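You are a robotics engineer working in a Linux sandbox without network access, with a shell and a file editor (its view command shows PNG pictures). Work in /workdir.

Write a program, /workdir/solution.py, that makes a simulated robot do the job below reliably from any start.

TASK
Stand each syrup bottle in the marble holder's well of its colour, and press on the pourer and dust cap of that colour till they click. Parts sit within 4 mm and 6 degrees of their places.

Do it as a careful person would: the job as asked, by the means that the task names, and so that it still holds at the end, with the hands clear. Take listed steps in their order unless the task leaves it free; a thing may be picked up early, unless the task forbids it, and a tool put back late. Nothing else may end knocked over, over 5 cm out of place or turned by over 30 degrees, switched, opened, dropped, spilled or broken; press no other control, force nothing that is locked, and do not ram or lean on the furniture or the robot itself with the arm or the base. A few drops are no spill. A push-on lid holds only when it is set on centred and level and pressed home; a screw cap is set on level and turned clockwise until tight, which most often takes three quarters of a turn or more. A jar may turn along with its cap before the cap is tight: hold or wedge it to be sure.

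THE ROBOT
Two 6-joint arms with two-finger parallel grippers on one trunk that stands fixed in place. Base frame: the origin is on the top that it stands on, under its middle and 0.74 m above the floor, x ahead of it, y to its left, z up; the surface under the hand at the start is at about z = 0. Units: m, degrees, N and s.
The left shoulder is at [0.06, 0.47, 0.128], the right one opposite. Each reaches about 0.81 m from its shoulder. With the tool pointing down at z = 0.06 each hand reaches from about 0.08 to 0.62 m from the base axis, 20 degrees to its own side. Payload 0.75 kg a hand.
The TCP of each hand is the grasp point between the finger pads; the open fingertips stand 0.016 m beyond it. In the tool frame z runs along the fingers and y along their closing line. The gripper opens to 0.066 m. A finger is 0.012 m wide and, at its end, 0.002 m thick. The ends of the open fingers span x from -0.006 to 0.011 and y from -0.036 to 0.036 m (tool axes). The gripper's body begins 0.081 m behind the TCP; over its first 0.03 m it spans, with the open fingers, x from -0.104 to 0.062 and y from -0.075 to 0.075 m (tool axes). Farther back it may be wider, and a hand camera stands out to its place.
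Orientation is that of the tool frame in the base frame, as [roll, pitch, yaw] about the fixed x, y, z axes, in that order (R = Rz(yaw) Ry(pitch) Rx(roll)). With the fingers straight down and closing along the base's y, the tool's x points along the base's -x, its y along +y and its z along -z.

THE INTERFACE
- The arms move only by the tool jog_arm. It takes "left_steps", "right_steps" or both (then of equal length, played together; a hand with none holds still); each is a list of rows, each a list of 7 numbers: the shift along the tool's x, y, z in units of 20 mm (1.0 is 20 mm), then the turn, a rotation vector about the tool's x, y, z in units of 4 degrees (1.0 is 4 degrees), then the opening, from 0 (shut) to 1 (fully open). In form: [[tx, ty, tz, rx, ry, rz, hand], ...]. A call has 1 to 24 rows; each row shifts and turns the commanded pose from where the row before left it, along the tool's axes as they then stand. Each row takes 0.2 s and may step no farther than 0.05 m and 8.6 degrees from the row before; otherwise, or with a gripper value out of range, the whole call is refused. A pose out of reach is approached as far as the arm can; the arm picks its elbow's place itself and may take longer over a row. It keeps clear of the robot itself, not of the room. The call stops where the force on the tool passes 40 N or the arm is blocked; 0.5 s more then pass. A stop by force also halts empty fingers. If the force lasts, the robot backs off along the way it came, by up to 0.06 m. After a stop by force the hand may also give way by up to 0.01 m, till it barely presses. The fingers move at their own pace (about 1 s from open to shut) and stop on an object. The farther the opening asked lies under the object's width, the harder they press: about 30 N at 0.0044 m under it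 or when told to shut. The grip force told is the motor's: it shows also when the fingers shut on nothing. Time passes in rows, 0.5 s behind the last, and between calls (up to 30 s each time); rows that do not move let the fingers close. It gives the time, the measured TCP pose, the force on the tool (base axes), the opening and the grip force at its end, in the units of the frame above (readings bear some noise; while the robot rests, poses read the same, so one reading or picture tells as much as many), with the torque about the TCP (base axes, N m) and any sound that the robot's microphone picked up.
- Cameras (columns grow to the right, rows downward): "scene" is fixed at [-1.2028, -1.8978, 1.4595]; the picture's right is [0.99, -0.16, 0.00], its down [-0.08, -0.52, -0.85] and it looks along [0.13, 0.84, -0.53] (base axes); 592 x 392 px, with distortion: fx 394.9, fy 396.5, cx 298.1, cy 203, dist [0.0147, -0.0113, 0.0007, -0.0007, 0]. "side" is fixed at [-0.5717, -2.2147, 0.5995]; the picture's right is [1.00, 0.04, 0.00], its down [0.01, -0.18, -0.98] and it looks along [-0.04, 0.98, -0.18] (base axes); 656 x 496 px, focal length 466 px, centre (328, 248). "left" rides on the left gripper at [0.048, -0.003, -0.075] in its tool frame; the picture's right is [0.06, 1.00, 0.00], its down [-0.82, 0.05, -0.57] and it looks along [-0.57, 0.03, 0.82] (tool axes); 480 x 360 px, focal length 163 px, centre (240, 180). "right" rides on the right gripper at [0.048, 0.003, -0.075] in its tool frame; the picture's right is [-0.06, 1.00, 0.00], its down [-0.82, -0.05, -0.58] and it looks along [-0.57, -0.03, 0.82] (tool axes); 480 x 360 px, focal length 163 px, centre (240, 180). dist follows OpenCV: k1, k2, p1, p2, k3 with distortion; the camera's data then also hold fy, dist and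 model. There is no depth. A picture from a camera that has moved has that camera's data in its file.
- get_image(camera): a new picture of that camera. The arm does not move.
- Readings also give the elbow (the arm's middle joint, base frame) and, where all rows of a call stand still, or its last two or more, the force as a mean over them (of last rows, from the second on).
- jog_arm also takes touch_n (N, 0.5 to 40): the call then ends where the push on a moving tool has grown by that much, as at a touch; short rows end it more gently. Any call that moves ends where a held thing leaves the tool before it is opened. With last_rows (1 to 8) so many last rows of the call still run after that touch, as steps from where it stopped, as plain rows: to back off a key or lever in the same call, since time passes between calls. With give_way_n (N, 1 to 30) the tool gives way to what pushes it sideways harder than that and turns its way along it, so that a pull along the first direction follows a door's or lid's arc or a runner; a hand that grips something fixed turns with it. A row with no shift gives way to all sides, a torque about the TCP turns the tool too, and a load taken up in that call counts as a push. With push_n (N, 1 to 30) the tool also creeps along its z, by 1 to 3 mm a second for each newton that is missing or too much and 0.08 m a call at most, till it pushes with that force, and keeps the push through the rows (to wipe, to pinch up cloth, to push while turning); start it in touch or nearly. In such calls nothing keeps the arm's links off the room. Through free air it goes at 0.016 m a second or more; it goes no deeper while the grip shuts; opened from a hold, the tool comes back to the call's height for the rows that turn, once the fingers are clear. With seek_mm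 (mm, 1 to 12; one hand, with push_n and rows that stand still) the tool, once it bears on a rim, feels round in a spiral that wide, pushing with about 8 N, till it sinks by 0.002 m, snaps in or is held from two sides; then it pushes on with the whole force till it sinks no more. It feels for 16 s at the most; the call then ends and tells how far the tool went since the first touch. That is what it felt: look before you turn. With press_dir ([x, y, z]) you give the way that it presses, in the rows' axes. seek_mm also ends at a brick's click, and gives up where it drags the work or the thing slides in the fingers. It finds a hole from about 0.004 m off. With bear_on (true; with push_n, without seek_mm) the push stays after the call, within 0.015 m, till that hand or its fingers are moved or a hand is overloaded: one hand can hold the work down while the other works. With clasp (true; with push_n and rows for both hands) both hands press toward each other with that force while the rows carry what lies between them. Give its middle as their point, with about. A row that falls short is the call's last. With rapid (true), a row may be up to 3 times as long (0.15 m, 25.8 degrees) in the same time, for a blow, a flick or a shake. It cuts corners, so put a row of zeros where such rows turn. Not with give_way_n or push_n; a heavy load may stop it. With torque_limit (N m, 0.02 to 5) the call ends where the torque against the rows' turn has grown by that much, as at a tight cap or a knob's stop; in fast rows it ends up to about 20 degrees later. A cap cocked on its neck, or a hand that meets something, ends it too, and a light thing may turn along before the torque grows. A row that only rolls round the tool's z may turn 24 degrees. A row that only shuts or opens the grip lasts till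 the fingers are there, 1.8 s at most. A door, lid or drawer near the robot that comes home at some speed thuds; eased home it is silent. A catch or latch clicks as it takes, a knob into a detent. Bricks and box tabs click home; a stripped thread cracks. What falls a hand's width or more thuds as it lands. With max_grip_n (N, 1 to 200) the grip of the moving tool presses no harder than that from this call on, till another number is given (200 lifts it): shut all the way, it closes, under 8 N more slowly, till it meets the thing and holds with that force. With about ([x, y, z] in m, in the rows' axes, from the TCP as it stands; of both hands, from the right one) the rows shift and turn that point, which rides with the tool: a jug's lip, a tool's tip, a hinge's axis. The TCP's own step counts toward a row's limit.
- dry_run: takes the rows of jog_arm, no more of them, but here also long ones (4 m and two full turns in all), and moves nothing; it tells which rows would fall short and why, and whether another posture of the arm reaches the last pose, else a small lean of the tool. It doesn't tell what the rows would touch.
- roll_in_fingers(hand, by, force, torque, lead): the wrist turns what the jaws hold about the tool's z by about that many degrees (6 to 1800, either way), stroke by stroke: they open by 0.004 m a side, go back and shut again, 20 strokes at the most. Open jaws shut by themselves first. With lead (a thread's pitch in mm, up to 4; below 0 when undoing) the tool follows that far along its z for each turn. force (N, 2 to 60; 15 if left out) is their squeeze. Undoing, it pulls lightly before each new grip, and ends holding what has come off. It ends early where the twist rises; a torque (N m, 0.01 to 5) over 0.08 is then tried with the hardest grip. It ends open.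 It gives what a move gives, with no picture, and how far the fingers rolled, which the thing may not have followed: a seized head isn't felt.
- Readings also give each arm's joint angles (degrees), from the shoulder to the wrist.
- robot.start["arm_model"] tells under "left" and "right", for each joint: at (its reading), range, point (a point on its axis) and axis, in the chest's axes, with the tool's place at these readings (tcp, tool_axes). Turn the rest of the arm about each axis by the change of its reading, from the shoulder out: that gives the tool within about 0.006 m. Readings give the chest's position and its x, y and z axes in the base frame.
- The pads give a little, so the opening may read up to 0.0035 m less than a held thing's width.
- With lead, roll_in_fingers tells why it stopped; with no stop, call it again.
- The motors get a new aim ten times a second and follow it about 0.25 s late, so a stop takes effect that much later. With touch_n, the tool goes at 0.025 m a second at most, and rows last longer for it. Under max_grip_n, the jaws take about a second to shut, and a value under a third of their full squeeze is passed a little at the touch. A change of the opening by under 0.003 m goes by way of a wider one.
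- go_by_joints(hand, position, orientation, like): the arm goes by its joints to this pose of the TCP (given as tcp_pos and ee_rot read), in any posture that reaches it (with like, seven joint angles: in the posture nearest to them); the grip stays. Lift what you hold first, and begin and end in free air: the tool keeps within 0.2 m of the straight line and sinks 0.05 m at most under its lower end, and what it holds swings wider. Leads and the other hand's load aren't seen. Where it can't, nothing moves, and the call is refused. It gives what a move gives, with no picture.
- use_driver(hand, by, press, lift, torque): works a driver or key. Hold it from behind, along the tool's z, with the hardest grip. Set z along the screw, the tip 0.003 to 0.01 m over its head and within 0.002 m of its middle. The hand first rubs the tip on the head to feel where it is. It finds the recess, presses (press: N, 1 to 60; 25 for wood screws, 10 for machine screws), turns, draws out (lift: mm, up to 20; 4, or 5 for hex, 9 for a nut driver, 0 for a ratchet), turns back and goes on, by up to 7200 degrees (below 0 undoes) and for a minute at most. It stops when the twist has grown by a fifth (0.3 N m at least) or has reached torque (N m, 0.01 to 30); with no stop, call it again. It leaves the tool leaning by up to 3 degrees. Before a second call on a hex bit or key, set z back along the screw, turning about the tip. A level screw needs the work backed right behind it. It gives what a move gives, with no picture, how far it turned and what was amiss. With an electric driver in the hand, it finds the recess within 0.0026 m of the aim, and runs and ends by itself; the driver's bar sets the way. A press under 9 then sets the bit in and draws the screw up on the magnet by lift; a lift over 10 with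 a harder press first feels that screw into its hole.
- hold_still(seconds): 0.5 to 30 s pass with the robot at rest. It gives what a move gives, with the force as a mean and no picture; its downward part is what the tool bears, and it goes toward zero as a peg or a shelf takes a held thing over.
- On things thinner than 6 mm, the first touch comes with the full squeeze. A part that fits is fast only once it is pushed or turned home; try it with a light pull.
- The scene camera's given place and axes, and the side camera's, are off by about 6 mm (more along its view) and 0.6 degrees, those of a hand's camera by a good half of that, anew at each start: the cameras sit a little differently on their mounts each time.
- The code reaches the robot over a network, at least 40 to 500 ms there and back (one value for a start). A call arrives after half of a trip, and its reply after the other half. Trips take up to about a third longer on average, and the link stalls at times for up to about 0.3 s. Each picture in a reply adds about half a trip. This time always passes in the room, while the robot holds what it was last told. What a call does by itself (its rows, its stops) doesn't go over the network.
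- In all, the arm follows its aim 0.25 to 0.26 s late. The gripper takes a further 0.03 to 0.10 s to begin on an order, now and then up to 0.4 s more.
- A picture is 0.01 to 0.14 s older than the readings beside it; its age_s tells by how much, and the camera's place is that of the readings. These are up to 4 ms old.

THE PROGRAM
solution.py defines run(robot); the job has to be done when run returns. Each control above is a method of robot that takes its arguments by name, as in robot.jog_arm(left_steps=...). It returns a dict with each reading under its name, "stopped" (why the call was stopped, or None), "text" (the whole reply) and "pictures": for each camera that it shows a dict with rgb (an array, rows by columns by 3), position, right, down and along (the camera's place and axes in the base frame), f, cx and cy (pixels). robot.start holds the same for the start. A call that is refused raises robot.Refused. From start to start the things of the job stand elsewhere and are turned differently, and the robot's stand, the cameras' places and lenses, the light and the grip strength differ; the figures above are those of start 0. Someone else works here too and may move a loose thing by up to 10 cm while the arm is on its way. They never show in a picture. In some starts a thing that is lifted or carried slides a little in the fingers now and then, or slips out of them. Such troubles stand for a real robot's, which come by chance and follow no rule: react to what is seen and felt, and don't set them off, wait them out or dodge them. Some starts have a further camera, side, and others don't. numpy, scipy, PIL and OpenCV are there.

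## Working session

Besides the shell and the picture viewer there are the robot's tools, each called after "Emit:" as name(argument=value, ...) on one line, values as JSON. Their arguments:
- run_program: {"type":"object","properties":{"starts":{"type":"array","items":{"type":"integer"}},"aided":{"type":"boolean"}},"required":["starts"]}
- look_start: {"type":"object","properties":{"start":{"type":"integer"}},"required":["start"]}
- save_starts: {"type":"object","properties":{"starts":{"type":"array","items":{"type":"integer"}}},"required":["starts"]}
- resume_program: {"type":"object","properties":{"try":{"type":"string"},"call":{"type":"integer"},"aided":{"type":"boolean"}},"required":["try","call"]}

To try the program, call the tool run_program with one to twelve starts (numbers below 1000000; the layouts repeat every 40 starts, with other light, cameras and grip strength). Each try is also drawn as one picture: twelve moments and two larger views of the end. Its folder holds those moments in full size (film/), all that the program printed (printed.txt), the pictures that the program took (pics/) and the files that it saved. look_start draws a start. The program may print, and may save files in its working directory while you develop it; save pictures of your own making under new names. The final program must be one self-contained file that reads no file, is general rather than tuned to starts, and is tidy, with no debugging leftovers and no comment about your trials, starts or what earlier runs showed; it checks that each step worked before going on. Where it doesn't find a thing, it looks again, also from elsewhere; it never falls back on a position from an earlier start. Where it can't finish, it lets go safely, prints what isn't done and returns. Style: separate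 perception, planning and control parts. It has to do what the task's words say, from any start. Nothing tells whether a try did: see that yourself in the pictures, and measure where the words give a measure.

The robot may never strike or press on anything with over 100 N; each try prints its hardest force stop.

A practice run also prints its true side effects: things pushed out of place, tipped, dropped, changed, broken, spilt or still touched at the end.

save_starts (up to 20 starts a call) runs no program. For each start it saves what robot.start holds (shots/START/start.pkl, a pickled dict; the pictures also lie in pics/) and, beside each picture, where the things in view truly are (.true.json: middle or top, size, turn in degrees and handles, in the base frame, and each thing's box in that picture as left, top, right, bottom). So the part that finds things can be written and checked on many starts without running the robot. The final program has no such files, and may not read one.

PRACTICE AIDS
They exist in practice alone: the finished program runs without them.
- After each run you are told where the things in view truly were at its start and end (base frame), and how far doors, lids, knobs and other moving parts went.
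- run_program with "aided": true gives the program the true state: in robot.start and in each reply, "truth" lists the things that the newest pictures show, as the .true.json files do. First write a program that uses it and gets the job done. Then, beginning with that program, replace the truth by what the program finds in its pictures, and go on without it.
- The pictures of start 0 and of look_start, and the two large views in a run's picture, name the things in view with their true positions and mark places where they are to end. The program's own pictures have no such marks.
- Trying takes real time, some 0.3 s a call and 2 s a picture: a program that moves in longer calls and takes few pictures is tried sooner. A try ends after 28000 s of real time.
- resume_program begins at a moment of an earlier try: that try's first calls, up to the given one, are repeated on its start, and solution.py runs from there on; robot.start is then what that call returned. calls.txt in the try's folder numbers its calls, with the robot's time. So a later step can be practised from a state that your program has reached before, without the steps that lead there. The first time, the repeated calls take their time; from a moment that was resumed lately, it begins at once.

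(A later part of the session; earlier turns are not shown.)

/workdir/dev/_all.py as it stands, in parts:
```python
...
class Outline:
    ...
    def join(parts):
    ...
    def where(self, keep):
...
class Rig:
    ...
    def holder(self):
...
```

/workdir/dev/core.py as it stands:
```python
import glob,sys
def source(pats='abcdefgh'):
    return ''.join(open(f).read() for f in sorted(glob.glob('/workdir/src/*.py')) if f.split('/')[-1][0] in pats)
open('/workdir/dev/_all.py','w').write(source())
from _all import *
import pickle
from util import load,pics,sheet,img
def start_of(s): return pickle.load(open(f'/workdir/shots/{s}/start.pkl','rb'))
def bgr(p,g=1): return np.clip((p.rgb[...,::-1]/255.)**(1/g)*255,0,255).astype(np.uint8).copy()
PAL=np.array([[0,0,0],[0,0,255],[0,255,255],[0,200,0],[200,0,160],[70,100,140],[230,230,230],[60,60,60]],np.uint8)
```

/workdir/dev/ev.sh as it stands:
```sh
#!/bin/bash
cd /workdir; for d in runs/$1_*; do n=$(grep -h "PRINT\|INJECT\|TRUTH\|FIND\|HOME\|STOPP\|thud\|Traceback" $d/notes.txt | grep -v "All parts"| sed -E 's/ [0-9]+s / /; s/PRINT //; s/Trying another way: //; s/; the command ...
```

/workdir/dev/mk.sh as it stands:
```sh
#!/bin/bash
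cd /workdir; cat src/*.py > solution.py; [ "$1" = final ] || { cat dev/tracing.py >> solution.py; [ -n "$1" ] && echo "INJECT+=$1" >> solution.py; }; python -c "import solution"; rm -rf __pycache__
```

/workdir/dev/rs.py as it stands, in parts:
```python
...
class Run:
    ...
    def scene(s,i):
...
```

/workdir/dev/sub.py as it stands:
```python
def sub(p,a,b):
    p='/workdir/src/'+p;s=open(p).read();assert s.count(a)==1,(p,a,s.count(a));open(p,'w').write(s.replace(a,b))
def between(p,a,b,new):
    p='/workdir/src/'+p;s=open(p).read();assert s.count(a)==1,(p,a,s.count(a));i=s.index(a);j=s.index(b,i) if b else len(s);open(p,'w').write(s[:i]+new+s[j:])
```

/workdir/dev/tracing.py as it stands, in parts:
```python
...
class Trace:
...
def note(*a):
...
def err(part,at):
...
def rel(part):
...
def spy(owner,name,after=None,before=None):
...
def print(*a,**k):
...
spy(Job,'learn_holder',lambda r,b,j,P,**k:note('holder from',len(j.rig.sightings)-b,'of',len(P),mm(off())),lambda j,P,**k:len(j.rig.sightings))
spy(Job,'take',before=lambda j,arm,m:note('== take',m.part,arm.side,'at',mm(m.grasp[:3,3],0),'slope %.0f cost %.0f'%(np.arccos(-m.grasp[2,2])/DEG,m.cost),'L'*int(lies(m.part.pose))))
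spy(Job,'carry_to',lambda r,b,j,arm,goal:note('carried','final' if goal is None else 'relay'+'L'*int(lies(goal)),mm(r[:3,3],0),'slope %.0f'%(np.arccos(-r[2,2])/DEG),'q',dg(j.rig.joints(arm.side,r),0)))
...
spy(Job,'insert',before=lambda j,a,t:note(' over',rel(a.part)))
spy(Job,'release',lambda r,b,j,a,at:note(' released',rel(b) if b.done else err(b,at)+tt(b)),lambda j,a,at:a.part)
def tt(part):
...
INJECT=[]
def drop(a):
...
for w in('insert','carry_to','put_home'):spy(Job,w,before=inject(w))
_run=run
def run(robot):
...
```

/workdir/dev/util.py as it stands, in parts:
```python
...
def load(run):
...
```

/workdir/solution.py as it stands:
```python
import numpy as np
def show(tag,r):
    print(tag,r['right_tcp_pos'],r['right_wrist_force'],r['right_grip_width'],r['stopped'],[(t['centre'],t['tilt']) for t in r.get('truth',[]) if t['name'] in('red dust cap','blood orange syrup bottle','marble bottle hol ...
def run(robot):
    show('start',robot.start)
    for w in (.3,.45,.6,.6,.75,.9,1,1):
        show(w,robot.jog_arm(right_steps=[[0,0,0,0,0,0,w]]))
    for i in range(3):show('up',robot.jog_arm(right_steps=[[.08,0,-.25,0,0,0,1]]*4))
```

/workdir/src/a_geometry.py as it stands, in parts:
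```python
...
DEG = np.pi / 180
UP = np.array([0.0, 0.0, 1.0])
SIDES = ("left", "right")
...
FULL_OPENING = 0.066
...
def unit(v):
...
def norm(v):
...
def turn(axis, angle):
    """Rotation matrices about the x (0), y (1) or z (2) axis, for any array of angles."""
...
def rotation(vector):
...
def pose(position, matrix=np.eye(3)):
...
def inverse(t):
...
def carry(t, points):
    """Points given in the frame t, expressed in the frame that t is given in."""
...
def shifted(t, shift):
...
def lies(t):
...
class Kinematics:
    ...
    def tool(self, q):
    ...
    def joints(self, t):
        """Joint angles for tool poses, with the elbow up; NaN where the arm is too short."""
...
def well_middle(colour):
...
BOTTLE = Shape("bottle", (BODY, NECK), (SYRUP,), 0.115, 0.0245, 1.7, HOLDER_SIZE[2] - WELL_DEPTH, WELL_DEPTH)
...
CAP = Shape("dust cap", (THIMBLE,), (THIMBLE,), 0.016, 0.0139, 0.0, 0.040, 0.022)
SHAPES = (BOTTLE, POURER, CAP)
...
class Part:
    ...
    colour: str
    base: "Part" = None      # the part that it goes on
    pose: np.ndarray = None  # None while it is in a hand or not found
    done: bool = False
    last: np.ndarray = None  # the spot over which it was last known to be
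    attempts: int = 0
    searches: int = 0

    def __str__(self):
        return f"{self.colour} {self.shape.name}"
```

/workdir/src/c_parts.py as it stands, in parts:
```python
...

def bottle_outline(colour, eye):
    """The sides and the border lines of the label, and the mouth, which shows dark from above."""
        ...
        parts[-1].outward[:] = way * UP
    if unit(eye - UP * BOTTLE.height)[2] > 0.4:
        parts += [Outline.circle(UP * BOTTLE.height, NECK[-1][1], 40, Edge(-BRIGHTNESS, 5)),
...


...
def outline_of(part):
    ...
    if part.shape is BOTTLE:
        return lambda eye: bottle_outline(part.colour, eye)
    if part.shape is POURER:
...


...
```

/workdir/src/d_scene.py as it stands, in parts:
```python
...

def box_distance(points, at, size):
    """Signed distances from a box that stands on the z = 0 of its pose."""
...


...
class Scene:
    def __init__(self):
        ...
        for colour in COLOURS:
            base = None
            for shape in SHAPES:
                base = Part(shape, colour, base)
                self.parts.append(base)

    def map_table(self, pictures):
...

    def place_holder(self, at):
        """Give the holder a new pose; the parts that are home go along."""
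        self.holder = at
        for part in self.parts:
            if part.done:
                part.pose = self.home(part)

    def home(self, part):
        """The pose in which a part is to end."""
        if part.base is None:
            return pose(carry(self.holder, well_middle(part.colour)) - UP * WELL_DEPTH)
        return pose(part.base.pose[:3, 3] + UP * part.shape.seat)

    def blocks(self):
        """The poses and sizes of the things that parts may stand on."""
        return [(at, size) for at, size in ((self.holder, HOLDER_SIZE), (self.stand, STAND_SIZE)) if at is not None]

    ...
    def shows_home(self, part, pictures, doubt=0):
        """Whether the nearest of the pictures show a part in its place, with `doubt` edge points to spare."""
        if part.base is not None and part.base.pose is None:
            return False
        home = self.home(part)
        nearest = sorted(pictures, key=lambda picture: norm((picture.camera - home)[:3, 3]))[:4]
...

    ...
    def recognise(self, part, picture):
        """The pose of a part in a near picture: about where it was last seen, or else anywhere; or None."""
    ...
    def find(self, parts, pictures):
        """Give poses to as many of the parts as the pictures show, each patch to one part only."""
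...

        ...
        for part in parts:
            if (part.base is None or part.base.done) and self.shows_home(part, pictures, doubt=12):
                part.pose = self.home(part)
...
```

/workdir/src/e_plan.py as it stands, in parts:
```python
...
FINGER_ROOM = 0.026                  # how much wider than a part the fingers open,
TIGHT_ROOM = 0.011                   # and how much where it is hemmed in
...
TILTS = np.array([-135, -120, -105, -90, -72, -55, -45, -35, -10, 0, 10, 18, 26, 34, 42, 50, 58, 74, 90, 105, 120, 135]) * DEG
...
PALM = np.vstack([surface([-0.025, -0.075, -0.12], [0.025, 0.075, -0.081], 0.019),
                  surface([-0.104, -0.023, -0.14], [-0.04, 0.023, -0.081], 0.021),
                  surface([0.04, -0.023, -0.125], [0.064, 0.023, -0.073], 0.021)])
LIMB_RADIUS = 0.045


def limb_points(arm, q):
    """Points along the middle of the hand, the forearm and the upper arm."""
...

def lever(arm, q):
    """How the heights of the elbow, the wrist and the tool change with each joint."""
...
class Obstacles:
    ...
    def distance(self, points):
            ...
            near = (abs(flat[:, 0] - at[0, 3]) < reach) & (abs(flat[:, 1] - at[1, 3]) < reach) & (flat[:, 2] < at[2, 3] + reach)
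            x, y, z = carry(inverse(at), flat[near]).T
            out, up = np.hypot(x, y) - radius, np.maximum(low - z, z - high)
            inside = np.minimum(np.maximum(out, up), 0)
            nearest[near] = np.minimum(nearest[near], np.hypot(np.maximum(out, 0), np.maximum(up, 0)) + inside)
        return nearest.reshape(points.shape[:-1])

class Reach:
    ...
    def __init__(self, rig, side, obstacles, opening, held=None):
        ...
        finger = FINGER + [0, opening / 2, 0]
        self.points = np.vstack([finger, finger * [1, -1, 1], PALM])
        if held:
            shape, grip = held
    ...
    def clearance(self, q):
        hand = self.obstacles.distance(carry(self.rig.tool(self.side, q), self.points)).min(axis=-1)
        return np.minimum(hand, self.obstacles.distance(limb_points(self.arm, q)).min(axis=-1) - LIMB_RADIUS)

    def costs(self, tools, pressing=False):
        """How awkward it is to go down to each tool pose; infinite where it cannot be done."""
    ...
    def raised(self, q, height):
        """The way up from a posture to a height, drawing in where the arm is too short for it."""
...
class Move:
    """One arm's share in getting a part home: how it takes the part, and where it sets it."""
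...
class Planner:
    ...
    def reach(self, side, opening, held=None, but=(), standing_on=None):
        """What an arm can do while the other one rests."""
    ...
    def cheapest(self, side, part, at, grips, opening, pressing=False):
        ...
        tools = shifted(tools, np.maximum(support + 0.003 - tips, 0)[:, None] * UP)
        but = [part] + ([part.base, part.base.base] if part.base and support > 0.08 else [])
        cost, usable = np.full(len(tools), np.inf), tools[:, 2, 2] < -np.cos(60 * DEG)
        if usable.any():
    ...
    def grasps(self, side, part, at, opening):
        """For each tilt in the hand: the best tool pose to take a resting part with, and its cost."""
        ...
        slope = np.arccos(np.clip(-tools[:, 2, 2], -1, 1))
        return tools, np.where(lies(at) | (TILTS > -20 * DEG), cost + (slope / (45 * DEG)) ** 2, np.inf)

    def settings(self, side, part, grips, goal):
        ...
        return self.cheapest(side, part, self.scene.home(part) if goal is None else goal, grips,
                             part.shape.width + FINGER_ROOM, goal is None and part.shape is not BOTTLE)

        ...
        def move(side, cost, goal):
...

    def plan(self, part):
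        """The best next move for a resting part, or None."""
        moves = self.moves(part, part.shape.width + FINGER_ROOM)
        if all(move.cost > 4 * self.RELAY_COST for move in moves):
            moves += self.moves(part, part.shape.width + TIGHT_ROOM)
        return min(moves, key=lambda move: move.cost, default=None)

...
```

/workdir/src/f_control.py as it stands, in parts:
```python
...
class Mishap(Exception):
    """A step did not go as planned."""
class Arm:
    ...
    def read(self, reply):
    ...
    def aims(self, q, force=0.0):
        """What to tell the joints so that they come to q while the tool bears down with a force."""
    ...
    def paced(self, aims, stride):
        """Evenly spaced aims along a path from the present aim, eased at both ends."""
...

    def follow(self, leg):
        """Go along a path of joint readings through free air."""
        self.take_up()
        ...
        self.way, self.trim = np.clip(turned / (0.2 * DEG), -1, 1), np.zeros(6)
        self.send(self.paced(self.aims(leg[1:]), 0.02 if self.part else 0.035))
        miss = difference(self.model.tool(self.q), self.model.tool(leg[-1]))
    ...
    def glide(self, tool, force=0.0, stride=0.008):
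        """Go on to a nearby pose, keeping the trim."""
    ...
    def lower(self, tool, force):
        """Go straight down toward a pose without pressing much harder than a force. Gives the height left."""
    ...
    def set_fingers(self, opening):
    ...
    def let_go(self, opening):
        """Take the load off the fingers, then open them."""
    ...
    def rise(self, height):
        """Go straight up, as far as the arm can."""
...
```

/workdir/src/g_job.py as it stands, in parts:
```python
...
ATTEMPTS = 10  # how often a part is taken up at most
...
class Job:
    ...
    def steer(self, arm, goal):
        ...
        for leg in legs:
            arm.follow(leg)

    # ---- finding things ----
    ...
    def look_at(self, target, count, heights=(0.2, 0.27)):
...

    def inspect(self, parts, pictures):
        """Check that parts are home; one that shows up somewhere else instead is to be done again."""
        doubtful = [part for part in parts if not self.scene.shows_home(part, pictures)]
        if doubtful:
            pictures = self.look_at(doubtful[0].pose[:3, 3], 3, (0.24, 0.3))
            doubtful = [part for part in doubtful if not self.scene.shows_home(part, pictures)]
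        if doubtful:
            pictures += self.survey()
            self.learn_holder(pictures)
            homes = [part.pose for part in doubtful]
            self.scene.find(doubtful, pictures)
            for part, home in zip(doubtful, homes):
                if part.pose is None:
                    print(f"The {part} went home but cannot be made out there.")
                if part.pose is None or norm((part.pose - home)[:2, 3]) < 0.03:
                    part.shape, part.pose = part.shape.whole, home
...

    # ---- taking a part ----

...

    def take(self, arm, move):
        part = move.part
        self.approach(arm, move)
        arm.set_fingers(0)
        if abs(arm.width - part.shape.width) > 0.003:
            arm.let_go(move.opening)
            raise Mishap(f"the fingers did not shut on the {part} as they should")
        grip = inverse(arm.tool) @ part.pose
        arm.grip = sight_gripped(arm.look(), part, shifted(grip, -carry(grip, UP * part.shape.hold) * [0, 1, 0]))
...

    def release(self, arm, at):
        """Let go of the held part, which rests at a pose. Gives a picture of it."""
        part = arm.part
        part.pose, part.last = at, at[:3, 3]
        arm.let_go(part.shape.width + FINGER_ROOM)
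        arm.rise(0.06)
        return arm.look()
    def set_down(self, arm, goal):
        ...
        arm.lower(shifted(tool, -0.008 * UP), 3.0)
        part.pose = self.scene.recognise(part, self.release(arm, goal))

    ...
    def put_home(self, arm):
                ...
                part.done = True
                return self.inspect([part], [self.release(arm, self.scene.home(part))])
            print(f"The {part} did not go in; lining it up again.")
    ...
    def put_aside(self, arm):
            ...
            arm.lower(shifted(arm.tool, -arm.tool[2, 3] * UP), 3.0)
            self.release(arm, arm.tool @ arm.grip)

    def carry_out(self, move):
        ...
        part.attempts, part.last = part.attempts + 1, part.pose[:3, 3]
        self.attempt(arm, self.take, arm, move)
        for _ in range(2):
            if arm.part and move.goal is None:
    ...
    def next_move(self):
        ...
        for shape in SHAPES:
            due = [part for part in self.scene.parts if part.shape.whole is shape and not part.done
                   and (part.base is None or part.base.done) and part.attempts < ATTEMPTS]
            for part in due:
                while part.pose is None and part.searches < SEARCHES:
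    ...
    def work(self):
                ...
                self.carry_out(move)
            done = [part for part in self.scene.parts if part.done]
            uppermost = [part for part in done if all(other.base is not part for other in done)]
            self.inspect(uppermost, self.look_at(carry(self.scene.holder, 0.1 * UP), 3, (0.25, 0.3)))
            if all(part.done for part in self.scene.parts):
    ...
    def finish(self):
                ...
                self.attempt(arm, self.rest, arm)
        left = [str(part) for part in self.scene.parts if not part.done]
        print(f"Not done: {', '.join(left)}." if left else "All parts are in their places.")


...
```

```bash
cd /workdir && python - <<'E'
import sys;sys.path.insert(0,'dev')
from sub import *
# --- parts know what goes on them
sub('a_geometry.py','''    base: "Part" = None      # the part that it goes on
''','''    base: "Part" = None      # the part that it goes on
    top: "Part" = None       # the part that goes on it
''')
sub('a_geometry.py','''    done: bool = False
''','''    done: bool = False       # whether it is in its well or on its base
    doubted: bool = False    # whether the last pictures failed to show it there
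''')
sub('a_geometry.py','''    searches: int = 0

''','''    searches: int = 0

    @property
    def stack(self):
        """The parts that bear it, from the bottle up, and itself."""
        return (self.base.stack if self.base else []) + [self]

    @property
    def in_place(self):
        return all(part.done for part in self.stack)

    @property
    def due(self):
        return not self.done and (self.base is None or self.base.in_place)

    @property
    def covered(self):
        return self.top is not None and self.top.done

    @property
    def fallen_bottle(self):
        return self.shape is BOTTLE and lies(self.pose)

''')
sub('c_parts.py','def bottle_outline(colour, eye):','def bottle_outline(colour, eye, covered):')
sub('c_parts.py','    if unit(eye - UP * BOTTLE.height)[2] > 0.4:','    if not covered and unit(eye - UP * BOTTLE.height)[2] > 0.4:')
sub('c_parts.py','bottle_outline(part.colour, eye)','bottle_outline(part.colour, eye, part.covered)')
sub('d_scene.py','''            base = None
            for shape in SHAPES:
                base = Part(shape, colour, base)
                self.parts.append(base)
''','''            stack = [Part(shape, colour) for shape in SHAPES]
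            for base, top in zip(stack, stack[1:]):
                base.top, top.base = top, base
            self.parts += stack
''')
between('d_scene.py','    def place_holder(self, at):','    def blocks(self):','''    def place_holder(self, at):
        self.holder = at
        self.restack()

    def restack(self):
        """Let the parts that are done go along with what bears them."""
        for part in self.parts:
            if part.done:
                part.pose = self.home(part) if part.in_place else None

    def home(self, part):
        """The pose in which a part is to end."""
        well = carry(self.holder, well_middle(part.colour) * [1, 1, 0])
        return pose(well + UP * sum(below.shape.seat for below in part.stack))

''')
sub('d_scene.py','''        if part.base is not None and part.base.pose is None:
            return False
        home = self.home(part)''','''        home = self.home(part)''')
sub('d_scene.py','''            if (part.base is None or part.base.done) and self.shows_home(part, pictures, doubt=12):''','''            if (part.base is None or part.base.in_place) and self.shows_home(part, pictures, doubt=12):''')
sub('d_scene.py','''def box_distance(points, at, size):''','''def drum_distance(points, low, high, radius):
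    """Signed distances from a cylinder about the z axis."""
    x, y, z = np.moveaxis(points, -1, 0)
    out, up = np.hypot(x, y) - radius, np.maximum(low - z, z - high)
    return np.hypot(np.maximum(out, 0), np.maximum(up, 0)) + np.minimum(np.maximum(out, up), 0)


def box_distance(points, at, size):''')
# --- planner
sub('e_plan.py','''            x, y, z = carry(inverse(at), flat[near]).T
            out, up = np.hypot(x, y) - radius, np.maximum(low - z, z - high)
            inside = np.minimum(np.maximum(out, up), 0)
            nearest[near] = np.minimum(nearest[near], np.hypot(np.maximum(out, 0), np.maximum(up, 0)) + inside)
''','''            nearest[near] = np.minimum(nearest[near], drum_distance(carry(inverse(at), flat[near]), low, high, radius))
''')
sub('e_plan.py','''LIMB_RADIUS = 0.045
''','''LIMB_RADIUS = 0.045
KEEP_OUT = (0.0, 0.095, 0.112)  # the drum round an arm's foot that the robot does not let the hand into
''')
sub('e_plan.py','''        self.points = np.vstack([finger, finger * [1, -1, 1], PALM])
''','''        self.points = self.hand = np.vstack([finger, finger * [1, -1, 1], PALM])
''')
sub('e_plan.py','''        hand = self.obstacles.distance(carry(self.rig.tool(self.side, q), self.points)).min(axis=-1)
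        return np.minimum(hand, self.obstacles.distance(limb_points(self.arm, q)).min(axis=-1) - LIMB_RADIUS)
''','''        points = carry(self.rig.tool(self.side, q), self.points)
        return np.concatenate([
            self.obstacles.distance(points), self.obstacles.distance(limb_points(self.arm, q)) - LIMB_RADIUS,
            drum_distance(points[..., :len(self.hand), :] - self.arm.shoulder * [1, 1, 0], *KEEP_OUT)], axis=-1).min(axis=-1)
''')
sub('e_plan.py','''def lever(arm, q):''','''def parting(part, home):
    """How far the fingers open to let go of a part. A thin-walled cap that was pressed on may cling to one."""
    return FULL_OPENING if home and part.shape is CAP else part.shape.width + FINGER_ROOM


def raising(at):
    """The poses of a fallen bottle that is raised over the rim of its foot, to stand where it lay."""
    leans = np.linspace(90, 0, 19) * DEG
    attitudes = turn(2, np.arctan2(at[1, 2], at[0, 2])) @ turn(1, leans)
    dragged = 2 * BOTTLE.radius * np.minimum((90 * DEG - leans) / (60 * DEG), 1)
    rims = at[:3, 3] - UP * BOTTLE.radius + np.outer(dragged, at[:3, 2])
    return pose(rims - BOTTLE.radius * attitudes[:, :, 0], attitudes)


def neck_shifts(at):
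    """How the neck of a fallen bottle moves while it is raised."""
    necks = carry(raising(at), UP * BOTTLE.hold)
    return necks - necks[0]


def lever(arm, q):''')
sub('e_plan.py','''        but = [part] + ([part.base, part.base.base] if part.base and support > 0.08 else [])
''','''        but = part.stack if support > 0.08 else [part]
''')
sub('e_plan.py','np.where(lies(at) | (TILTS > -20 * DEG), cost','np.where(lies(at) | (TILTS > -40 * DEG), cost')
sub('e_plan.py','''                             part.shape.width + FINGER_ROOM, goal is None and''','''                             parting(part, goal is None), goal is None and''')
sub('e_plan.py','''    def plan(self, part):
        """The best next move for a resting part, or None."""
        moves = self.moves(part, part.shape.width + FINGER_ROOM)
        if all(move.cost > 4 * self.RELAY_COST for move in moves):
            moves += self.moves(part, part.shape.width + TIGHT_ROOM)
''','''    def raisings(self, part, opening):
        """The ways to stand a fallen bottle up by its neck."""
        moves = []
        for side in SIDES:
            tools, cost = self.grasps(side, part, part.pose, opening)
            standing = shifted(tools, neck_shifts(part.pose)[-1])
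            cost = cost + self.reach(side, opening, but=[part]).costs(standing) + self.RELAY_COST
            cost[abs(abs(TILTS) - 90 * DEG) > 20 * DEG] = np.inf
            moves.append(Move(part, side, tools[cost.argmin()], opening, raising(part.pose)[-1], cost.min()))
        return [m for m in moves if np.isfinite(m.cost)]

    def plan(self, part):
        """The best next move for a resting part, or None."""
        ways = self.raisings if part.fallen_bottle else self.moves
        moves = ways(part, part.shape.width + FINGER_ROOM)
        if all(move.cost > 4 * self.RELAY_COST for move in moves):
            moves += ways(part, part.shape.width + TIGHT_ROOM)
''')
# --- control
sub('f_control.py','''    def follow(self, leg):
        """Go along a path of joint readings through free air."""''','''    def follow(self, leg, stride=0.035):
        """Go along a path of joint readings, by so much a row."""''')
sub('f_control.py','self.paced(self.aims(leg[1:]), 0.02 if self.part else 0.035)','self.paced(self.aims(leg[1:]), stride)')
# --- job
sub('g_job.py','''            arm.follow(leg)
''','''            arm.follow(leg, 0.02 if arm.part else 0.035)
''')
between('g_job.py','    def inspect(self, parts, pictures):','    # ---- taking a part','''    def inspect(self, parts, pictures):
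        """Check that parts are home, looking closer and then all over where that is in doubt."""
        doubtful = [part for part in parts if not self.scene.shows_home(part, pictures)]
        if doubtful:
            pictures = self.look_at(doubtful[0].pose[:3, 3], 3, (0.24, 0.3))
            doubtful = [part for part in doubtful if not self.scene.shows_home(part, pictures)]
        if doubtful:
            pictures += self.survey()
            self.learn_holder(pictures)
        for part in parts:
            part.doubted = part in doubtful and not self.scene.shows_home(part, pictures)
            if part.doubted:
                self.scene.reconsider(part, pictures)

''')
open('src/d_scene.py','a').write('''
    def reconsider(self, top, pictures):
        """Of a part and those that bear it, the lowest that shows up away from its place is to be done again."""
        for part in top.stack:
            if not self.shows_home(part, pictures):
                part.done = False
                self.restack()
                self.find([part], pictures)
                if part.pose is not None and not self.near_home(part):
                    return
                part.shape, part.done = part.shape.whole, True
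                self.restack()

    def near_home(self, part):
        """Whether a part was found so near its place that it must be there."""
        miss = (part.pose - self.home(part))[:3, 3]
        return norm(miss) < 0.012 if part.shape is BOTTLE else norm(miss[:2]) < 0.03
''')
sub('g_job.py','''    def take(self, arm, move):
        part = move.part
        self.approach(arm, move)
        arm.set_fingers(0)
        if abs(arm.width - part.shape.width) > 0.003:
            arm.let_go(move.opening)
            raise Mishap(f"the fingers did not shut on the {part} as they should")
''','''    def grasp(self, arm, move):
        self.approach(arm, move)
        arm.set_fingers(0)
        if abs(arm.width - move.part.shape.width) > 0.003:
            arm.let_go(move.opening)
            raise Mishap(f"the fingers did not shut on the {move.part} as they should")

    def stand_up(self, arm, move):
        """Raise a fallen bottle by its neck, which pivots between the fingers, till it stands on its foot."""
        part = move.part
        self.grasp(arm, move)
        tools, standing = shifted(arm.tool, neck_shifts(part.pose)), raising(part.pose)[-1]
        part.pose = None
        arm.follow(self.rig.joints(arm.side, tools), 0.007)
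        arm.lower(shifted(tools[-1], -0.008 * UP), 3.0)
        part.pose = self.scene.recognise(part, self.release(arm, part, standing))

    def take(self, arm, move):
        part = move.part
        self.grasp(arm, move)
''')
sub('g_job.py','''    def release(self, arm, at):
        """Let go of the held part, which rests at a pose. Gives a picture of it."""
        part = arm.part
        part.pose, part.last = at, at[:3, 3]
        arm.let_go(part.shape.width + FINGER_ROOM)
''','''    def release(self, arm, part, at):
        """Let go of a part that rests at a pose. Gives a picture of it."""
        part.pose, part.last = at, at[:3, 3]
        self.scene.restack()
        arm.let_go(parting(part, part.done))
''')
sub('g_job.py','self.release(arm, goal))','self.release(arm, part, goal))')
sub('g_job.py','self.release(arm, self.scene.home(part))','self.release(arm, part, self.scene.home(part))')
sub('g_job.py','self.release(arm, arm.tool @ arm.grip)','self.release(arm, part, arm.tool @ arm.grip)')
sub('g_job.py','''        self.attempt(arm, self.take, arm, move)
''','''        self.attempt(arm, self.stand_up if part.fallen_bottle else self.take, arm, move)
''')
sub('g_job.py','''            due = [part for part in self.scene.parts if part.shape.whole is shape and not part.done
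                   and (part.base is None or part.base.done) and part.attempts < ATTEMPTS]
''','''            due = [part for part in self.scene.parts if part.shape.whole is shape and part.due and part.attempts < ATTEMPTS]
''')
sub('g_job.py','''            done = [part for part in self.scene.parts if part.done]
            uppermost = [part for part in done if all(other.base is not part for other in done)]
''','''            uppermost = [part for part in self.scene.parts if part.in_place and not part.covered]
''')
sub('g_job.py','''        left = [str(part) for part in self.scene.parts if not part.done]
        print(f"Not done: {', '.join(left)}." if left else "All parts are in their places.")
''','''        left = [str(part) if not part.in_place else f"{part} (it went in, but is not seen there)"
                for part in self.scene.parts if not part.in_place or part.doubted and not part.covered]
        print(f"Not done: {', '.join(left)}." if left else "All parts are in their places.")
''')
s=open('dev/tracing.py').read()
s=s.replace("lambda r,b,j,a,at:note(' released',rel(b) if b.done else err(b,at)+tt(b)),lambda j,a,at:a.part)","lambda r,b,j,a,p,at:note(' released',rel(p) if p.done else err(p,at)+tt(p)))")
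s=s.replace("spy(Job,'take',before","spy(Job,'grasp',before")
s=s.replace("_run=run",'''def topple(j,arm):
    if ('topple',arm.part.shape.name) in INJECT:
        INJECT.remove(('topple',arm.part.shape.name));rng=np.random.default_rng(Trace.calls)
        arm.rise(0.07);t=arm.tool;h=carry(t@arm.grip,UP*arm.part.shape.hold)
        t2=pose(h,rotation(t[:3,1]*rng.choice([-1,1])*25*DEG)@rotation(t[:3,0]*rng.choice([-1,1])*28*DEG))@shifted(t,-h)
        arm.follow(np.linspace(arm.q,j.rig.joints(arm.side,t2),9),.02);drop(arm)
spy(Job,'put_home',before=topple)
def unseat(j,arm,part,at):
    if part.done and ('unseat',part.shape.name) in INJECT:
        INJECT.remove(('unseat',part.shape.name));arm.rise(.045);t=shifted(arm.tool,-.028*j.scene.holder[:3,1])
        arm.glide(t);arm.lower(shifted(t,-.03*UP),3.);note('INJECTED unseat')
spy(Job,'release',before=unseat)
_run=run''')
open('dev/tracing.py','w').write(s)
E
grep -n "place_holder\|\.home(" src/*.py | cut -c1-150; dev/mk.sh "[('topple','bottle'),('topple','bottle'),('unseat','dust cap')]"; cd dev; cat > t59.py <<'E'
from rs import *
R=Run('019_start59');S,P=R.scene(294);PL=Planner(S,R.rig);p=P['purple pourer'];print(p.pose[:3,3])
for op in(.051,.036):
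    T,c=PL.grasps('right',p,p.pose,op);print([(round(t/DEG),round(x,1)) for t,x in zip(TILTS,c) if np.isfinite(x)])
m=PL.plan(p);print(m.side,m.opening,m.cost,m.goal is None,m.grasp,norm((m.grasp[:3,3]-R.rig.arms['right'].shoulder)[:2]),R.rig.joints('right',m.grasp)/DEG)
R=Run('019_start73')
for i in (193,217):
    S,P=R.scene(i);PL=Planner(S,R.rig);p=P['green bottle'];m=PL.plan(p);print(p.pose[:3,2:].T,m.side,m.cost,m.grasp[:3,2:].T,m.goal[:3,3])
print(neck_shifts(p.pose)[::3]*1000)
E
OMP_NUM_THREADS=1 python t59.py
```

```text
src/b_vision.py:398:    def place_holder(self, at):
src/d_scene.py:99:    def place_holder(self, at):
src/d_scene.py:107:                part.pose = self.home(part) if part.in_place else None
src/d_scene.py:223:        home = self.home(part)
src/d_scene.py:266:                part.pose = self.home(part)
src/d_scene.py:289:        miss = (part.pose - self.home(part))[:3, 3]
src/e_plan.py:297:        return self.cheapest(side, part, self.scene.home(part) if goal is None else goal, grips,
src/g_job.py:88:            self.rig.place_holder(at)
src/g_job.py:92:        self.scene.place_holder(self.rig.holder)
src/g_job.py:299:                return self.inspect([part], [self.release(arm, part, self.scene.home(part))])
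[ 0.18 -0.41  0.  ]
[(-35, np.float64(3.5)), (-10, np.float64(2.6)), (18, np.float64(6.9)), (26, np.float64(4.6)), (34, np.float64(5.4)), (42, np.float64(6.1)), (50, np.float64(9.1))]
[(-35, np.float64(2.0)), (-10, np.float64(2.1)), (18, np.float64(6.9)), (26, np.float64(3.9)), (34, np.float64(4.7)), (42, np.float64(5.9)), (50, np.float64(9.1))]
right 0.0513 5.9829245036741945 True [[ 0.6   0.74 -0.29  0.18]
 [ 0.67 -0.67 -0.33 -0.41]
 [-0.44 -0.   -0.9   0.03]
 [ 0.    0.    0.    1.  ]] 0.1373557674215205 [ 34.4   -7.01 145.16  -5.97  69.1  165.51]
[[-0.77 -0.64 -0.03]
 [ 0.14  0.22  0.02]] left 7.482970055350317 [[ 0.02  0.02 -1.  ]
 [ 0.05  0.14  0.03]] [ 0.12  0.2  -0.  ]
[[-0.79 -0.62 -0.  ]
 [ 0.2   0.14  0.02]] left 8.174894089611097 [[-0.2  -0.16 -0.97]
 [ 0.11  0.07  0.03]] [ 0.18  0.13 -0.  ]
[[ 0.    0.    0.  ]
 [-1.47 -1.15 28.92]
 [ 2.68  2.1  54.24]
 [11.54  9.03 74.22]
 [23.85 18.66 87.5 ]
 [47.58 37.24 93.2 ]
 [71.66 56.08 90.91]]
```

```bash
cd /workdir && python - <<'E'
import sys;sys.path.insert(0,'dev')
from sub import *
sub('e_plan.py','''        points = carry(self.rig.tool(self.side, q), self.points)
        return np.concatenate([
            self.obstacles.distance(points), self.obstacles.distance(limb_points(self.arm, q)) - LIMB_RADIUS,
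            drum_distance(points[..., :len(self.hand), :] - self.arm.shoulder * [1, 1, 0], *KEEP_OUT)], axis=-1).min(axis=-1)
''','''        hand = self.obstacles.distance(carry(self.rig.tool(self.side, q), self.points))
        limbs = self.obstacles.distance(limb_points(self.arm, q)) - LIMB_RADIUS
        foot = drum_distance(carry(self.arm.tool(q), self.hand) - self.arm.shoulder * [1, 1, 0], *KEEP_OUT)
        return np.concatenate([hand, limbs, foot], axis=-1).min(axis=-1)
''')
sub('e_plan.py','KEEP_OUT = (0.0, 0.095, 0.112)','KEEP_OUT = (0.0, 0.095, 0.117)')
E
dev/mk.sh "[('topple','bottle'),('topple','bottle'),('unseat','dust cap')]"; cd dev; OMP_NUM_THREADS=1 python t59.py | head -8; python - <<'E'
from core import *
A=pickle.load(open('/workdir/dev/truths.pkl','rb'))
o=[]
for s,T in A.items():
    for n,t in T.items():
        if 'bottle' in n and 'holder' not in n or 'pourer' in n and 'stand' not in n or 'cap' in n:
            o.append((round(min(np.hypot(t['centre'][0]-.06,abs(t['centre'][1])-.47),9),3),s,n))
print(sorted(o)[:14])
E
```

```text
[ 0.18 -0.41  0.  ]
[(-35, np.float64(4.9)), (-10, np.float64(5.3)), (18, np.float64(8.4)), (26, np.float64(9.0)), (34, np.float64(9.3))]
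[(-35, np.float64(3.8)), (-10, np.float64(6.1)), (18, np.float64(8.1)), (26, np.float64(8.7)), (34, np.float64(9.0))]
right 0.0513 10.380642082029652 True [[ 0.73  0.59 -0.35  0.18]
 [ 0.53 -0.81 -0.26 -0.41]
 [-0.44 -0.   -0.9   0.03]
 [ 0.    0.    0.    1.  ]] 0.13742463917147116 [ 29.71  -6.47 144.55  -2.52  69.55 170.75]
[[-0.77 -0.64 -0.03]Traceback (most recent call last):
  File "<stdin>", line 2, in <module>
FileNotFoundError: [Errno 2] No such file or directory: '/workdir/dev/truths.pkl'
```

Emit:
run_program(starts=[59,73,49,41], aided=true)

```text
start 59: the program ran to its end; ended at 281 s after 139 calls; force stops 0; side effects: none; picture: runs/022_start59/film.png
truly, at the start (base frame, m): marble bottle holder middle [0.237, 0.054, 0.021], turned 143.0 degrees; blood orange syrup bottle middle [0.304, 0.311, 0.063], turned 15.0 degrees; lemon syrup bottle middle [0.191, 0.413, 0.063], turned -26.0 degrees; mint syrup bottle middle [0.302, 0.492, 0.063], turned 88.0 degrees; blackcurrant syrup bottle middle [0.168, 0.32, 0.063], turned 115.0 degrees; red pourer middle [0.293, -0.441, 0.031], turned 98.0 degrees; yellow pourer middle [0.462, -0.168, 0.031], turned -84.0 degrees; green pourer middle [0.389, -0.369, 0.031], turned -49.0 degrees; syrup leaflet middle [0.533, 0.169, 0.133], turned -84.0 degrees; pourer stand middle [0.218, -0.236, 0.013], turned -80.0 degrees
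truly, at the end (base frame, m): marble bottle holder middle [0.237, 0.054, 0.021], turned 143.0 degrees; blood orange syrup bottle middle [0.304, 0.311, 0.063], turned 15.0 degrees; lemon syrup bottle middle [0.191, 0.413, 0.063], turned -26.0 degrees; mint syrup bottle middle [0.345, 0.452, 0.063], turned 77.0 degrees; blackcurrant syrup bottle middle [0.212, 0.28, 0.063], turned 103.0 degrees; red pourer middle [0.293, -0.441, 0.031], turned 98.0 degrees; yellow pourer middle [0.462, -0.168, 0.031], turned -84.0 degrees; green pourer middle [0.389, -0.369, 0.031], turned -49.0 degrees; pourer stand middle [0.218, -0.236, 0.013], turned -80.0 degrees; syrup leaflet middle [0.533, 0.169, 0.133], turned -84.0 degrees
n map_table
    stand, leaflet = self.table.stand(), self.table.leaflet()
                     ~~~~~~~~~~~~~~~~^^
  File "solution.py", line 954, in stand
    return self.rectangle(evidence, STAND_SIZE, np.arange(0, 180, 2) * DEG)
           ~~~~~~~~~~~~~~^^^^^^^^^^^^^^^^^^^^^^^^^^^^^^^^^^^^^^^^^^^^^^^^^^
  File "solution.py", line 945, in rectangle
    score = cv2.filter2D(evidence.astype(np.float32), -1, kernel / abs(kernel).sum(),
                         borderType=cv2.BORDER_CONSTANT)
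cv2.error: OpenCV(4.12.0) :-1: error: (-5:Bad argument) in function 'filter2D'
> Overload resolution failed:
>  - src is not a numpy array, neither a scalar
>  - Expected Ptr<cv::UMat> for argument 'src'


21 remarks; Not done: red bottle, red pourer, red dust cap, yellow bottle, yellow pourer, yellow dust cap, green bottle, green pourer, green dust cap, purple bottle, purple pourer, purple dust cap. calls 139 t 281 cpu 59

start 73: the program ran to its end; ended at 1533 s after 799 calls; force stops 0; side effects: none; picture: runs/022_start73/film.png
truly, at the start (base frame, m): marble bottle holder middle [0.317, 0.082, 0.021], turned -87.0 degrees; blood orange syrup bottle middle [0.34, 0.34, 0.063], turned 131.0 degrees; lemon syrup bottle middle [0.157, 0.085, 0.063], turned 169.0 degrees; mint syrup bottle middle [0.16, 0.217, 0.063], turned -126.0 degrees; blackcurrant syrup bottle middle [0.188, 0.414, 0.063], turned -105.0 degrees; red pourer middle [0.199, 0.006, 0.031], turned 125.0 degrees; red dust cap middle [0.346, -0.163, 0.04], turned 78.0 degrees; yellow pourer middle [0.454, -0.26, 0.031], turned -171.0 degrees; yellow dust cap middle [0.335, -0.32, 0.04], turned -32.0 degrees; green pourer middle [0.441, -0.001, 0.031], turned 107.0 degrees; green dust cap middle [0.284, -0.238, 0.04], turned -170.0 degrees; purple pourer middle [0.139, -0.035, 0.031], turned 140.0 degrees; purple dust cap middle [0.308, -0.197, 0.04], turned -23.0 degrees; pourer stand middle [0.299, -0.266, 0.013], turned -88.0 degrees; syrup leaflet middle [0.605, 0.067, 0.133], turned -83.0 degrees
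truly, at the end (base frame, m): marble bottle holder middle [0.317, 0.082, 0.021], turned -87.0 degrees; blood orange syrup bottle middle [0.114, 0.348, 0.022], turned -50.0 degrees; lemon syrup bottle middle [0.325, 0.121, 0.077], turned -93.0 degrees; mint syrup bottle middle [0.329, 0.044, 0.077], turned -115.0 degrees; blackcurrant syrup bottle middle [0.305, -0.029, 0.105], turned 157.0 degrees; red pourer middle [0.199, 0.006, 0.031], turned 125.0 degrees; red dust cap middle [0.346, -0.163, 0.04], turned 78.0 degrees; yellow pourer middle [0.325, 0.121, 0.154], turned -14.0 degrees; yellow dust cap middle [0.325, 0.121, 0.177], turned -86.0 degrees; green pourer middle [0.329, 0.044, 0.154], turned 125.0 degrees; green dust cap middle [0.329, 0.044, 0.177], turned -179.0 degrees; purple pourer middle [0.305, -0.029, 0.182], turned 128.0 degrees; purple dust cap middle [0.305, -0.029, 0.205], turned -8.0 degrees; pourer stand middle [0.299, -0.266, 0.013], turned -88.0 degrees
14 remarks; Not done: red bottle, red pourer, red dust cap, purple bottle, purple pourer, purple dust cap. calls 799 t 1533 cpu 93

start 49: the program ran to its end; ended at 1445 s after 686 calls; force stops 0; side effects: none; picture: runs/022_start49/film.png
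truly, at the start (base frame, m): marble bottle holder middle [0.159, -0.073, 0.021], turned -86.0 degrees; blood orange syrup bottle middle [0.353, -0.168, 0.063], turned 72.0 degrees; lemon syrup bottle middle [0.194, 0.299, 0.063], turned -25.0 degrees; mint syrup bottle middle [0.299, 0.036, 0.063], turned -81.0 degrees; blackcurrant syrup bottle middle [0.296, 0.182, 0.063], turned 89.0 degrees; red pourer middle [0.263, -0.078, 0.031], turned 164.0 degrees; red dust cap middle [0.345, -0.452, 0.04], turned 161.0 degrees; yellow pourer middle [0.345, -0.554, 0.031], turned -55.0 degrees; yellow dust cap middle [0.31, -0.259, 0.04], turned 53.0 degrees; green pourer middle [0.347, 0.119, 0.031], turned -65.0 degrees; green dust cap middle [0.299, -0.306, 0.04], turned 125.0 degrees; purple pourer middle [0.215, -0.366, 0.031], turned 89.0 degrees; purple dust cap middle [0.33, -0.35, 0.04], turned -178.0 degrees; pourer stand middle [0.344, -0.363, 0.013], turned -91.0 degrees; syrup leaflet middle [0.587, -0.139, 0.133], turned -86.0 degrees
truly, at the end (base frame, m): marble bottle holder middle [0.159, -0.073, 0.021], turned -86.0 degrees; blood orange syrup bottle middle [0.476, -0.162, 0.053], turned 75.0 degrees; lemon syrup bottle middle [0.168, -0.035, 0.077], turned 52.0 degrees; mint syrup bottle middle [0.171, -0.11, 0.077], turned -71.0 degrees; blackcurrant syrup bottle middle [0.145, -0.187, 0.105], turned 68.0 degrees; red pourer middle [0.263, -0.078, 0.031], turned 164.0 degrees; red dust cap middle [0.345, -0.452, 0.04], turned 161.0 degrees; yellow pourer middle [0.168, -0.035, 0.154], turned 36.0 degrees; purple pourer middle [0.145, -0.187, 0.182], turned 127.0 degrees; pourer stand middle [0.344, -0.363, 0.013], turned -91.0 degrees
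13 remarks; Not done: red bottle, red pourer, red dust cap, purple bottle, purple pourer, purple dust cap. calls 686 t 1445 cpu 95

start 41: the program ran to its end; ended at 1218 s after 592 calls; force stops 0; side effects: none; picture: runs/022_start41/film.png
truly, at the start (base frame, m): marble bottle holder middle [0.314, 0.033, 0.021], turned -85.0 degrees; blood orange syrup bottle middle [0.335, 0.254, 0.063], turned 56.0 degrees; lemon syrup bottle middle [0.132, 0.09, 0.063], turned -8.0 degrees; mint syrup bottle middle [0.234, 0.251, 0.063], turned -94.0 degrees; blackcurrant syrup bottle middle [0.14, 0.264, 0.063], turned 136.0 degrees; red pourer middle [0.439, 0.117, 0.031], turned 42.0 degrees; red dust cap middle [0.285, -0.318, 0.04], turned 88.0 degrees; yellow pourer middle [0.078, -0.058, 0.031], turned 82.0 degrees; yellow dust cap middle [0.361, -0.185, 0.04], turned 9.0 degrees; green pourer middle [0.171, -0.279, 0.031], turned 167.0 degrees; green dust cap middle [0.287, -0.26, 0.04], turned 88.0 degrees; purple pourer middle [0.444, -0.236, 0.031], turned -5.0 degrees; purple dust cap middle [0.275, -0.348, 0.04], turned 146.0 degrees; pourer stand middle [0.316, -0.29, 0.013], turned -92.0 degrees; syrup leaflet middle [0.6, 0.118, 0.133], turned -92.0 degrees
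truly, at the end (base frame, m): marble bottle holder middle [0.314, 0.033, 0.021], turned -85.0 degrees; blood orange syrup bottle middle [0.305, 0.285, 0.024], turned 4.0 degrees; lemon syrup bottle middle [0.083, 0.048, 0.022], turned -13.0 degrees; mint syrup bottle middle [0.329, -0.004, 0.077], turned -106.0 degrees; blackcurrant syrup bottle middle [0.306, -0.079, 0.105], turned 88.0 degrees; red pourer middle [0.439, 0.117, 0.031], turned 42.0 degrees; red dust cap middle [0.285, -0.318, 0.04], turned 88.0 degrees; yellow pourer middle [0.078, -0.058, 0.031], turned 82.0 degrees; yellow dust cap middle [0.361, -0.185, 0.04], turned 9.0 degrees; green pourer middle [0.329, -0.004, 0.154], turned 95.0 degrees; green dust cap middle [0.329, -0.004, 0.177], turned 86.0 degrees; purple pourer middle [0.306, -0.079, 0.182], turned 8.0 degrees; purple dust cap middle [0.306, -0.079, 0.205], turned 133.0 degrees; pourer stand middle [0.316, -0.29, 0.013], turned -92.0 degrees
14 remarks; Not done: red bottle, red pourer, red dust cap, yellow bottle, yellow pourer, yellow dust cap, purple bottle, purple pourer, purple dust cap. calls 592 t 1218 cpu 82
```

```bash
cd /workdir && dev/ev.sh 022 140 | awk '/^#/{n=0} n++<26'
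```

```text
# runs/022_start41
81 heard thud
82 INJECTED drop
83 the red bottle has left the fingers.
92 FIND 3 rb:e(7,-33,2)L
107 heard thud
108 INJECTED drop
109 the yellow bottle has left the fingers.
118 FIND 3 yb:e(5,28,2)L
176 the red bottle is not as it was last seen.
191 TRUTH moved blood orange syrup bottle [0.268, 0.371, 0.022] [0.287, 0.288, 0.098] 76
193 TRUTH moved blood orange syrup bottle [0.287, 0.285, 0.097] [0.287, 0.286, 0.09] 76
196 TRUTH moved blood orange syrup bottle [0.287, 0.284, 0.092] [0.286, 0.291, 0.022] 92
211 TRUTH moved blood orange syrup bottle [0.286, 0.291, 0.022] [0.305, 0.285, 0.024] 89
211 STOPPED stopped in row 23 (left hand): the held thing left the tool
211 the left arm stopped in row 23 (left hand): the held thing left the tool.
221 FIND 3 rb:e(2,-37,0)L
224 the yellow bottle is not as it was last seen.
314 TRUTH moved blackcurrant syrup bottle [0.336, -0.078, 0.077] [0.335, -0.077, 0.12] 0
314 TRUTH moved purple pourer [0.336, -0.076, 0.155] [0.335, -0.077, 0.197] 0
315 TRUTH moved blackcurrant syrup bottle [0.335, -0.077, 0.12] [0.308, -0.077, 0.111] 1
315 TRUTH moved purple pourer [0.335, -0.077, 0.197] [0.308, -0.076, 0.189] 1
316 TRUTH moved blackcurrant syrup bottle [0.308, -0.077, 0.111] [0.307, -0.079, 0.105] 1
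316 TRUTH moved purple pourer [0.308, -0.076, 0.189] [0.307, -0.078, 0.182] 1
317 INJECTED unseat
321 HOME? purple dust cap 1 False
# runs/022_start49
81 heard thud
82 INJECTED drop
83 the yellow bottle has left the fingers.
92 FIND 3 yb:e(11,41,-39)L
108 heard thud
109 INJECTED drop
112 the red bottle has left the fingers.
124 FIND 3 rb:e(-32,-21,-25)L
166 STOPPED stopped in row 7 (left hand): the held thing left the tool
166 the left arm stopped in row 7 (left hand): the held thing left the tool.
175 FIND 3 pb:e(2,-1,-0)
208 the red bottle is not as it was last seen.
217 FIND 3 rb:e(-8,-3,-29)L
221 the yellow bottle is not as it was last seen.
379 TRUTH moved blackcurrant syrup bottle [0.176, -0.186, 0.077] [0.175, -0.184, 0.119] 1
379 TRUTH moved purple pourer [0.176, -0.185, 0.155] [0.176, -0.183, 0.197] 1
380 TRUTH moved blackcurrant syrup bottle [0.175, -0.184, 0.119] [0.149, -0.18, 0.119] 1
380 TRUTH moved purple pourer [0.176, -0.183, 0.197] [0.15, -0.179, 0.197] 1
381 TRUTH moved blackcurrant syrup bottle [0.149, -0.18, 0.119] [0.146, -0.186, 0.107] 2
381 TRUTH moved purple pourer [0.15, -0.179, 0.197] [0.148, -0.184, 0.185] 2
383 INJECTED unseat
387 HOME? purple dust cap 1 False
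394 HOME? purple dust cap 3 False
425 HOME? purple dust cap 17 False
425 HOME? purple bottle 17 False
# runs/022_start59
92 FIND 14 yb:e(5,2,-1)
108 heard thud
109 INJECTED drop
113 the green bottle has left the fingers.
122 FIND 3 gb:e(-3,-1,-2)
138 heard thud
139 INJECTED drop
139 the left arm has no clear way.
139 the left arm has no clear way.
139 the left arm has no clear way.
139 the left arm has no clear way.
139 FIND 0 pb:NONE
139 the left arm has no clear way.
139 the left arm has no clear way.
139 the left arm has no clear way.
139 the left arm has no clear way.
139 the left arm has no clear way.
139 the left arm has no clear way.
139 the left arm has no clear way.
139 the left arm has no clear way.
139 the left arm has no clear way.
139 the left arm has no clear way.
139 the left arm has no clear way.
139 the left arm has no clear way.
139 the left arm has no clear way.
# runs/022_start73
83 heard thud
84 INJECTED drop
85 the red bottle has left the fingers.
94 FIND 3 rb:e(-26,-12,2)L
109 heard thud
110 INJECTED drop
111 the yellow bottle has left the fingers.
120 FIND 3 yb:e(-0,1,-1)
206 STOPPED stopped in row 9 (left hand): the held thing left the tool
206 the left arm stopped in row 9 (left hand): the held thing left the tool.
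217 FIND 3 pb:e(2,1,-1)
267 the red bottle is not as it was last seen.
282 TRUTH moved blood orange syrup bottle [0.328, 0.449, 0.022] [0.249, 0.421, 0.09] 66
284 TRUTH moved blood orange syrup bottle [0.246, 0.419, 0.089] [0.247, 0.419, 0.08] 66
287 TRUTH moved blood orange syrup bottle [0.249, 0.418, 0.082] [0.277, 0.432, 0.022] 92
302 TRUTH moved blood orange syrup bottle [0.277, 0.433, 0.022] [0.198, 0.4, 0.108] 82
307 TRUTH moved blood orange syrup bottle [0.194, 0.401, 0.104] [0.229, 0.325, 0.023] 91
323 TRUTH moved blood orange syrup bottle [0.227, 0.327, 0.022] [0.156, 0.275, 0.098] 78
324 TRUTH moved blood orange syrup bottle [0.156, 0.275, 0.098] [0.154, 0.275, 0.09] 79
327 TRUTH moved blood orange syrup bottle [0.159, 0.273, 0.093] [0.114, 0.349, 0.022] 92
483 The purple dust cap did not go in.
497 TRUTH moved blackcurrant syrup bottle [0.333, -0.032, 0.077] [0.332, -0.03, 0.119] 1
497 TRUTH moved purple pourer [0.333, -0.033, 0.154] [0.332, -0.032, 0.196] 1
498 TRUTH moved blackcurrant syrup bottle [0.332, -0.03, 0.119] [0.307, -0.03, 0.108] 0
498 TRUTH moved purple pourer [0.332, -0.032, 0.196] [0.307, -0.03, 0.186] 0
```

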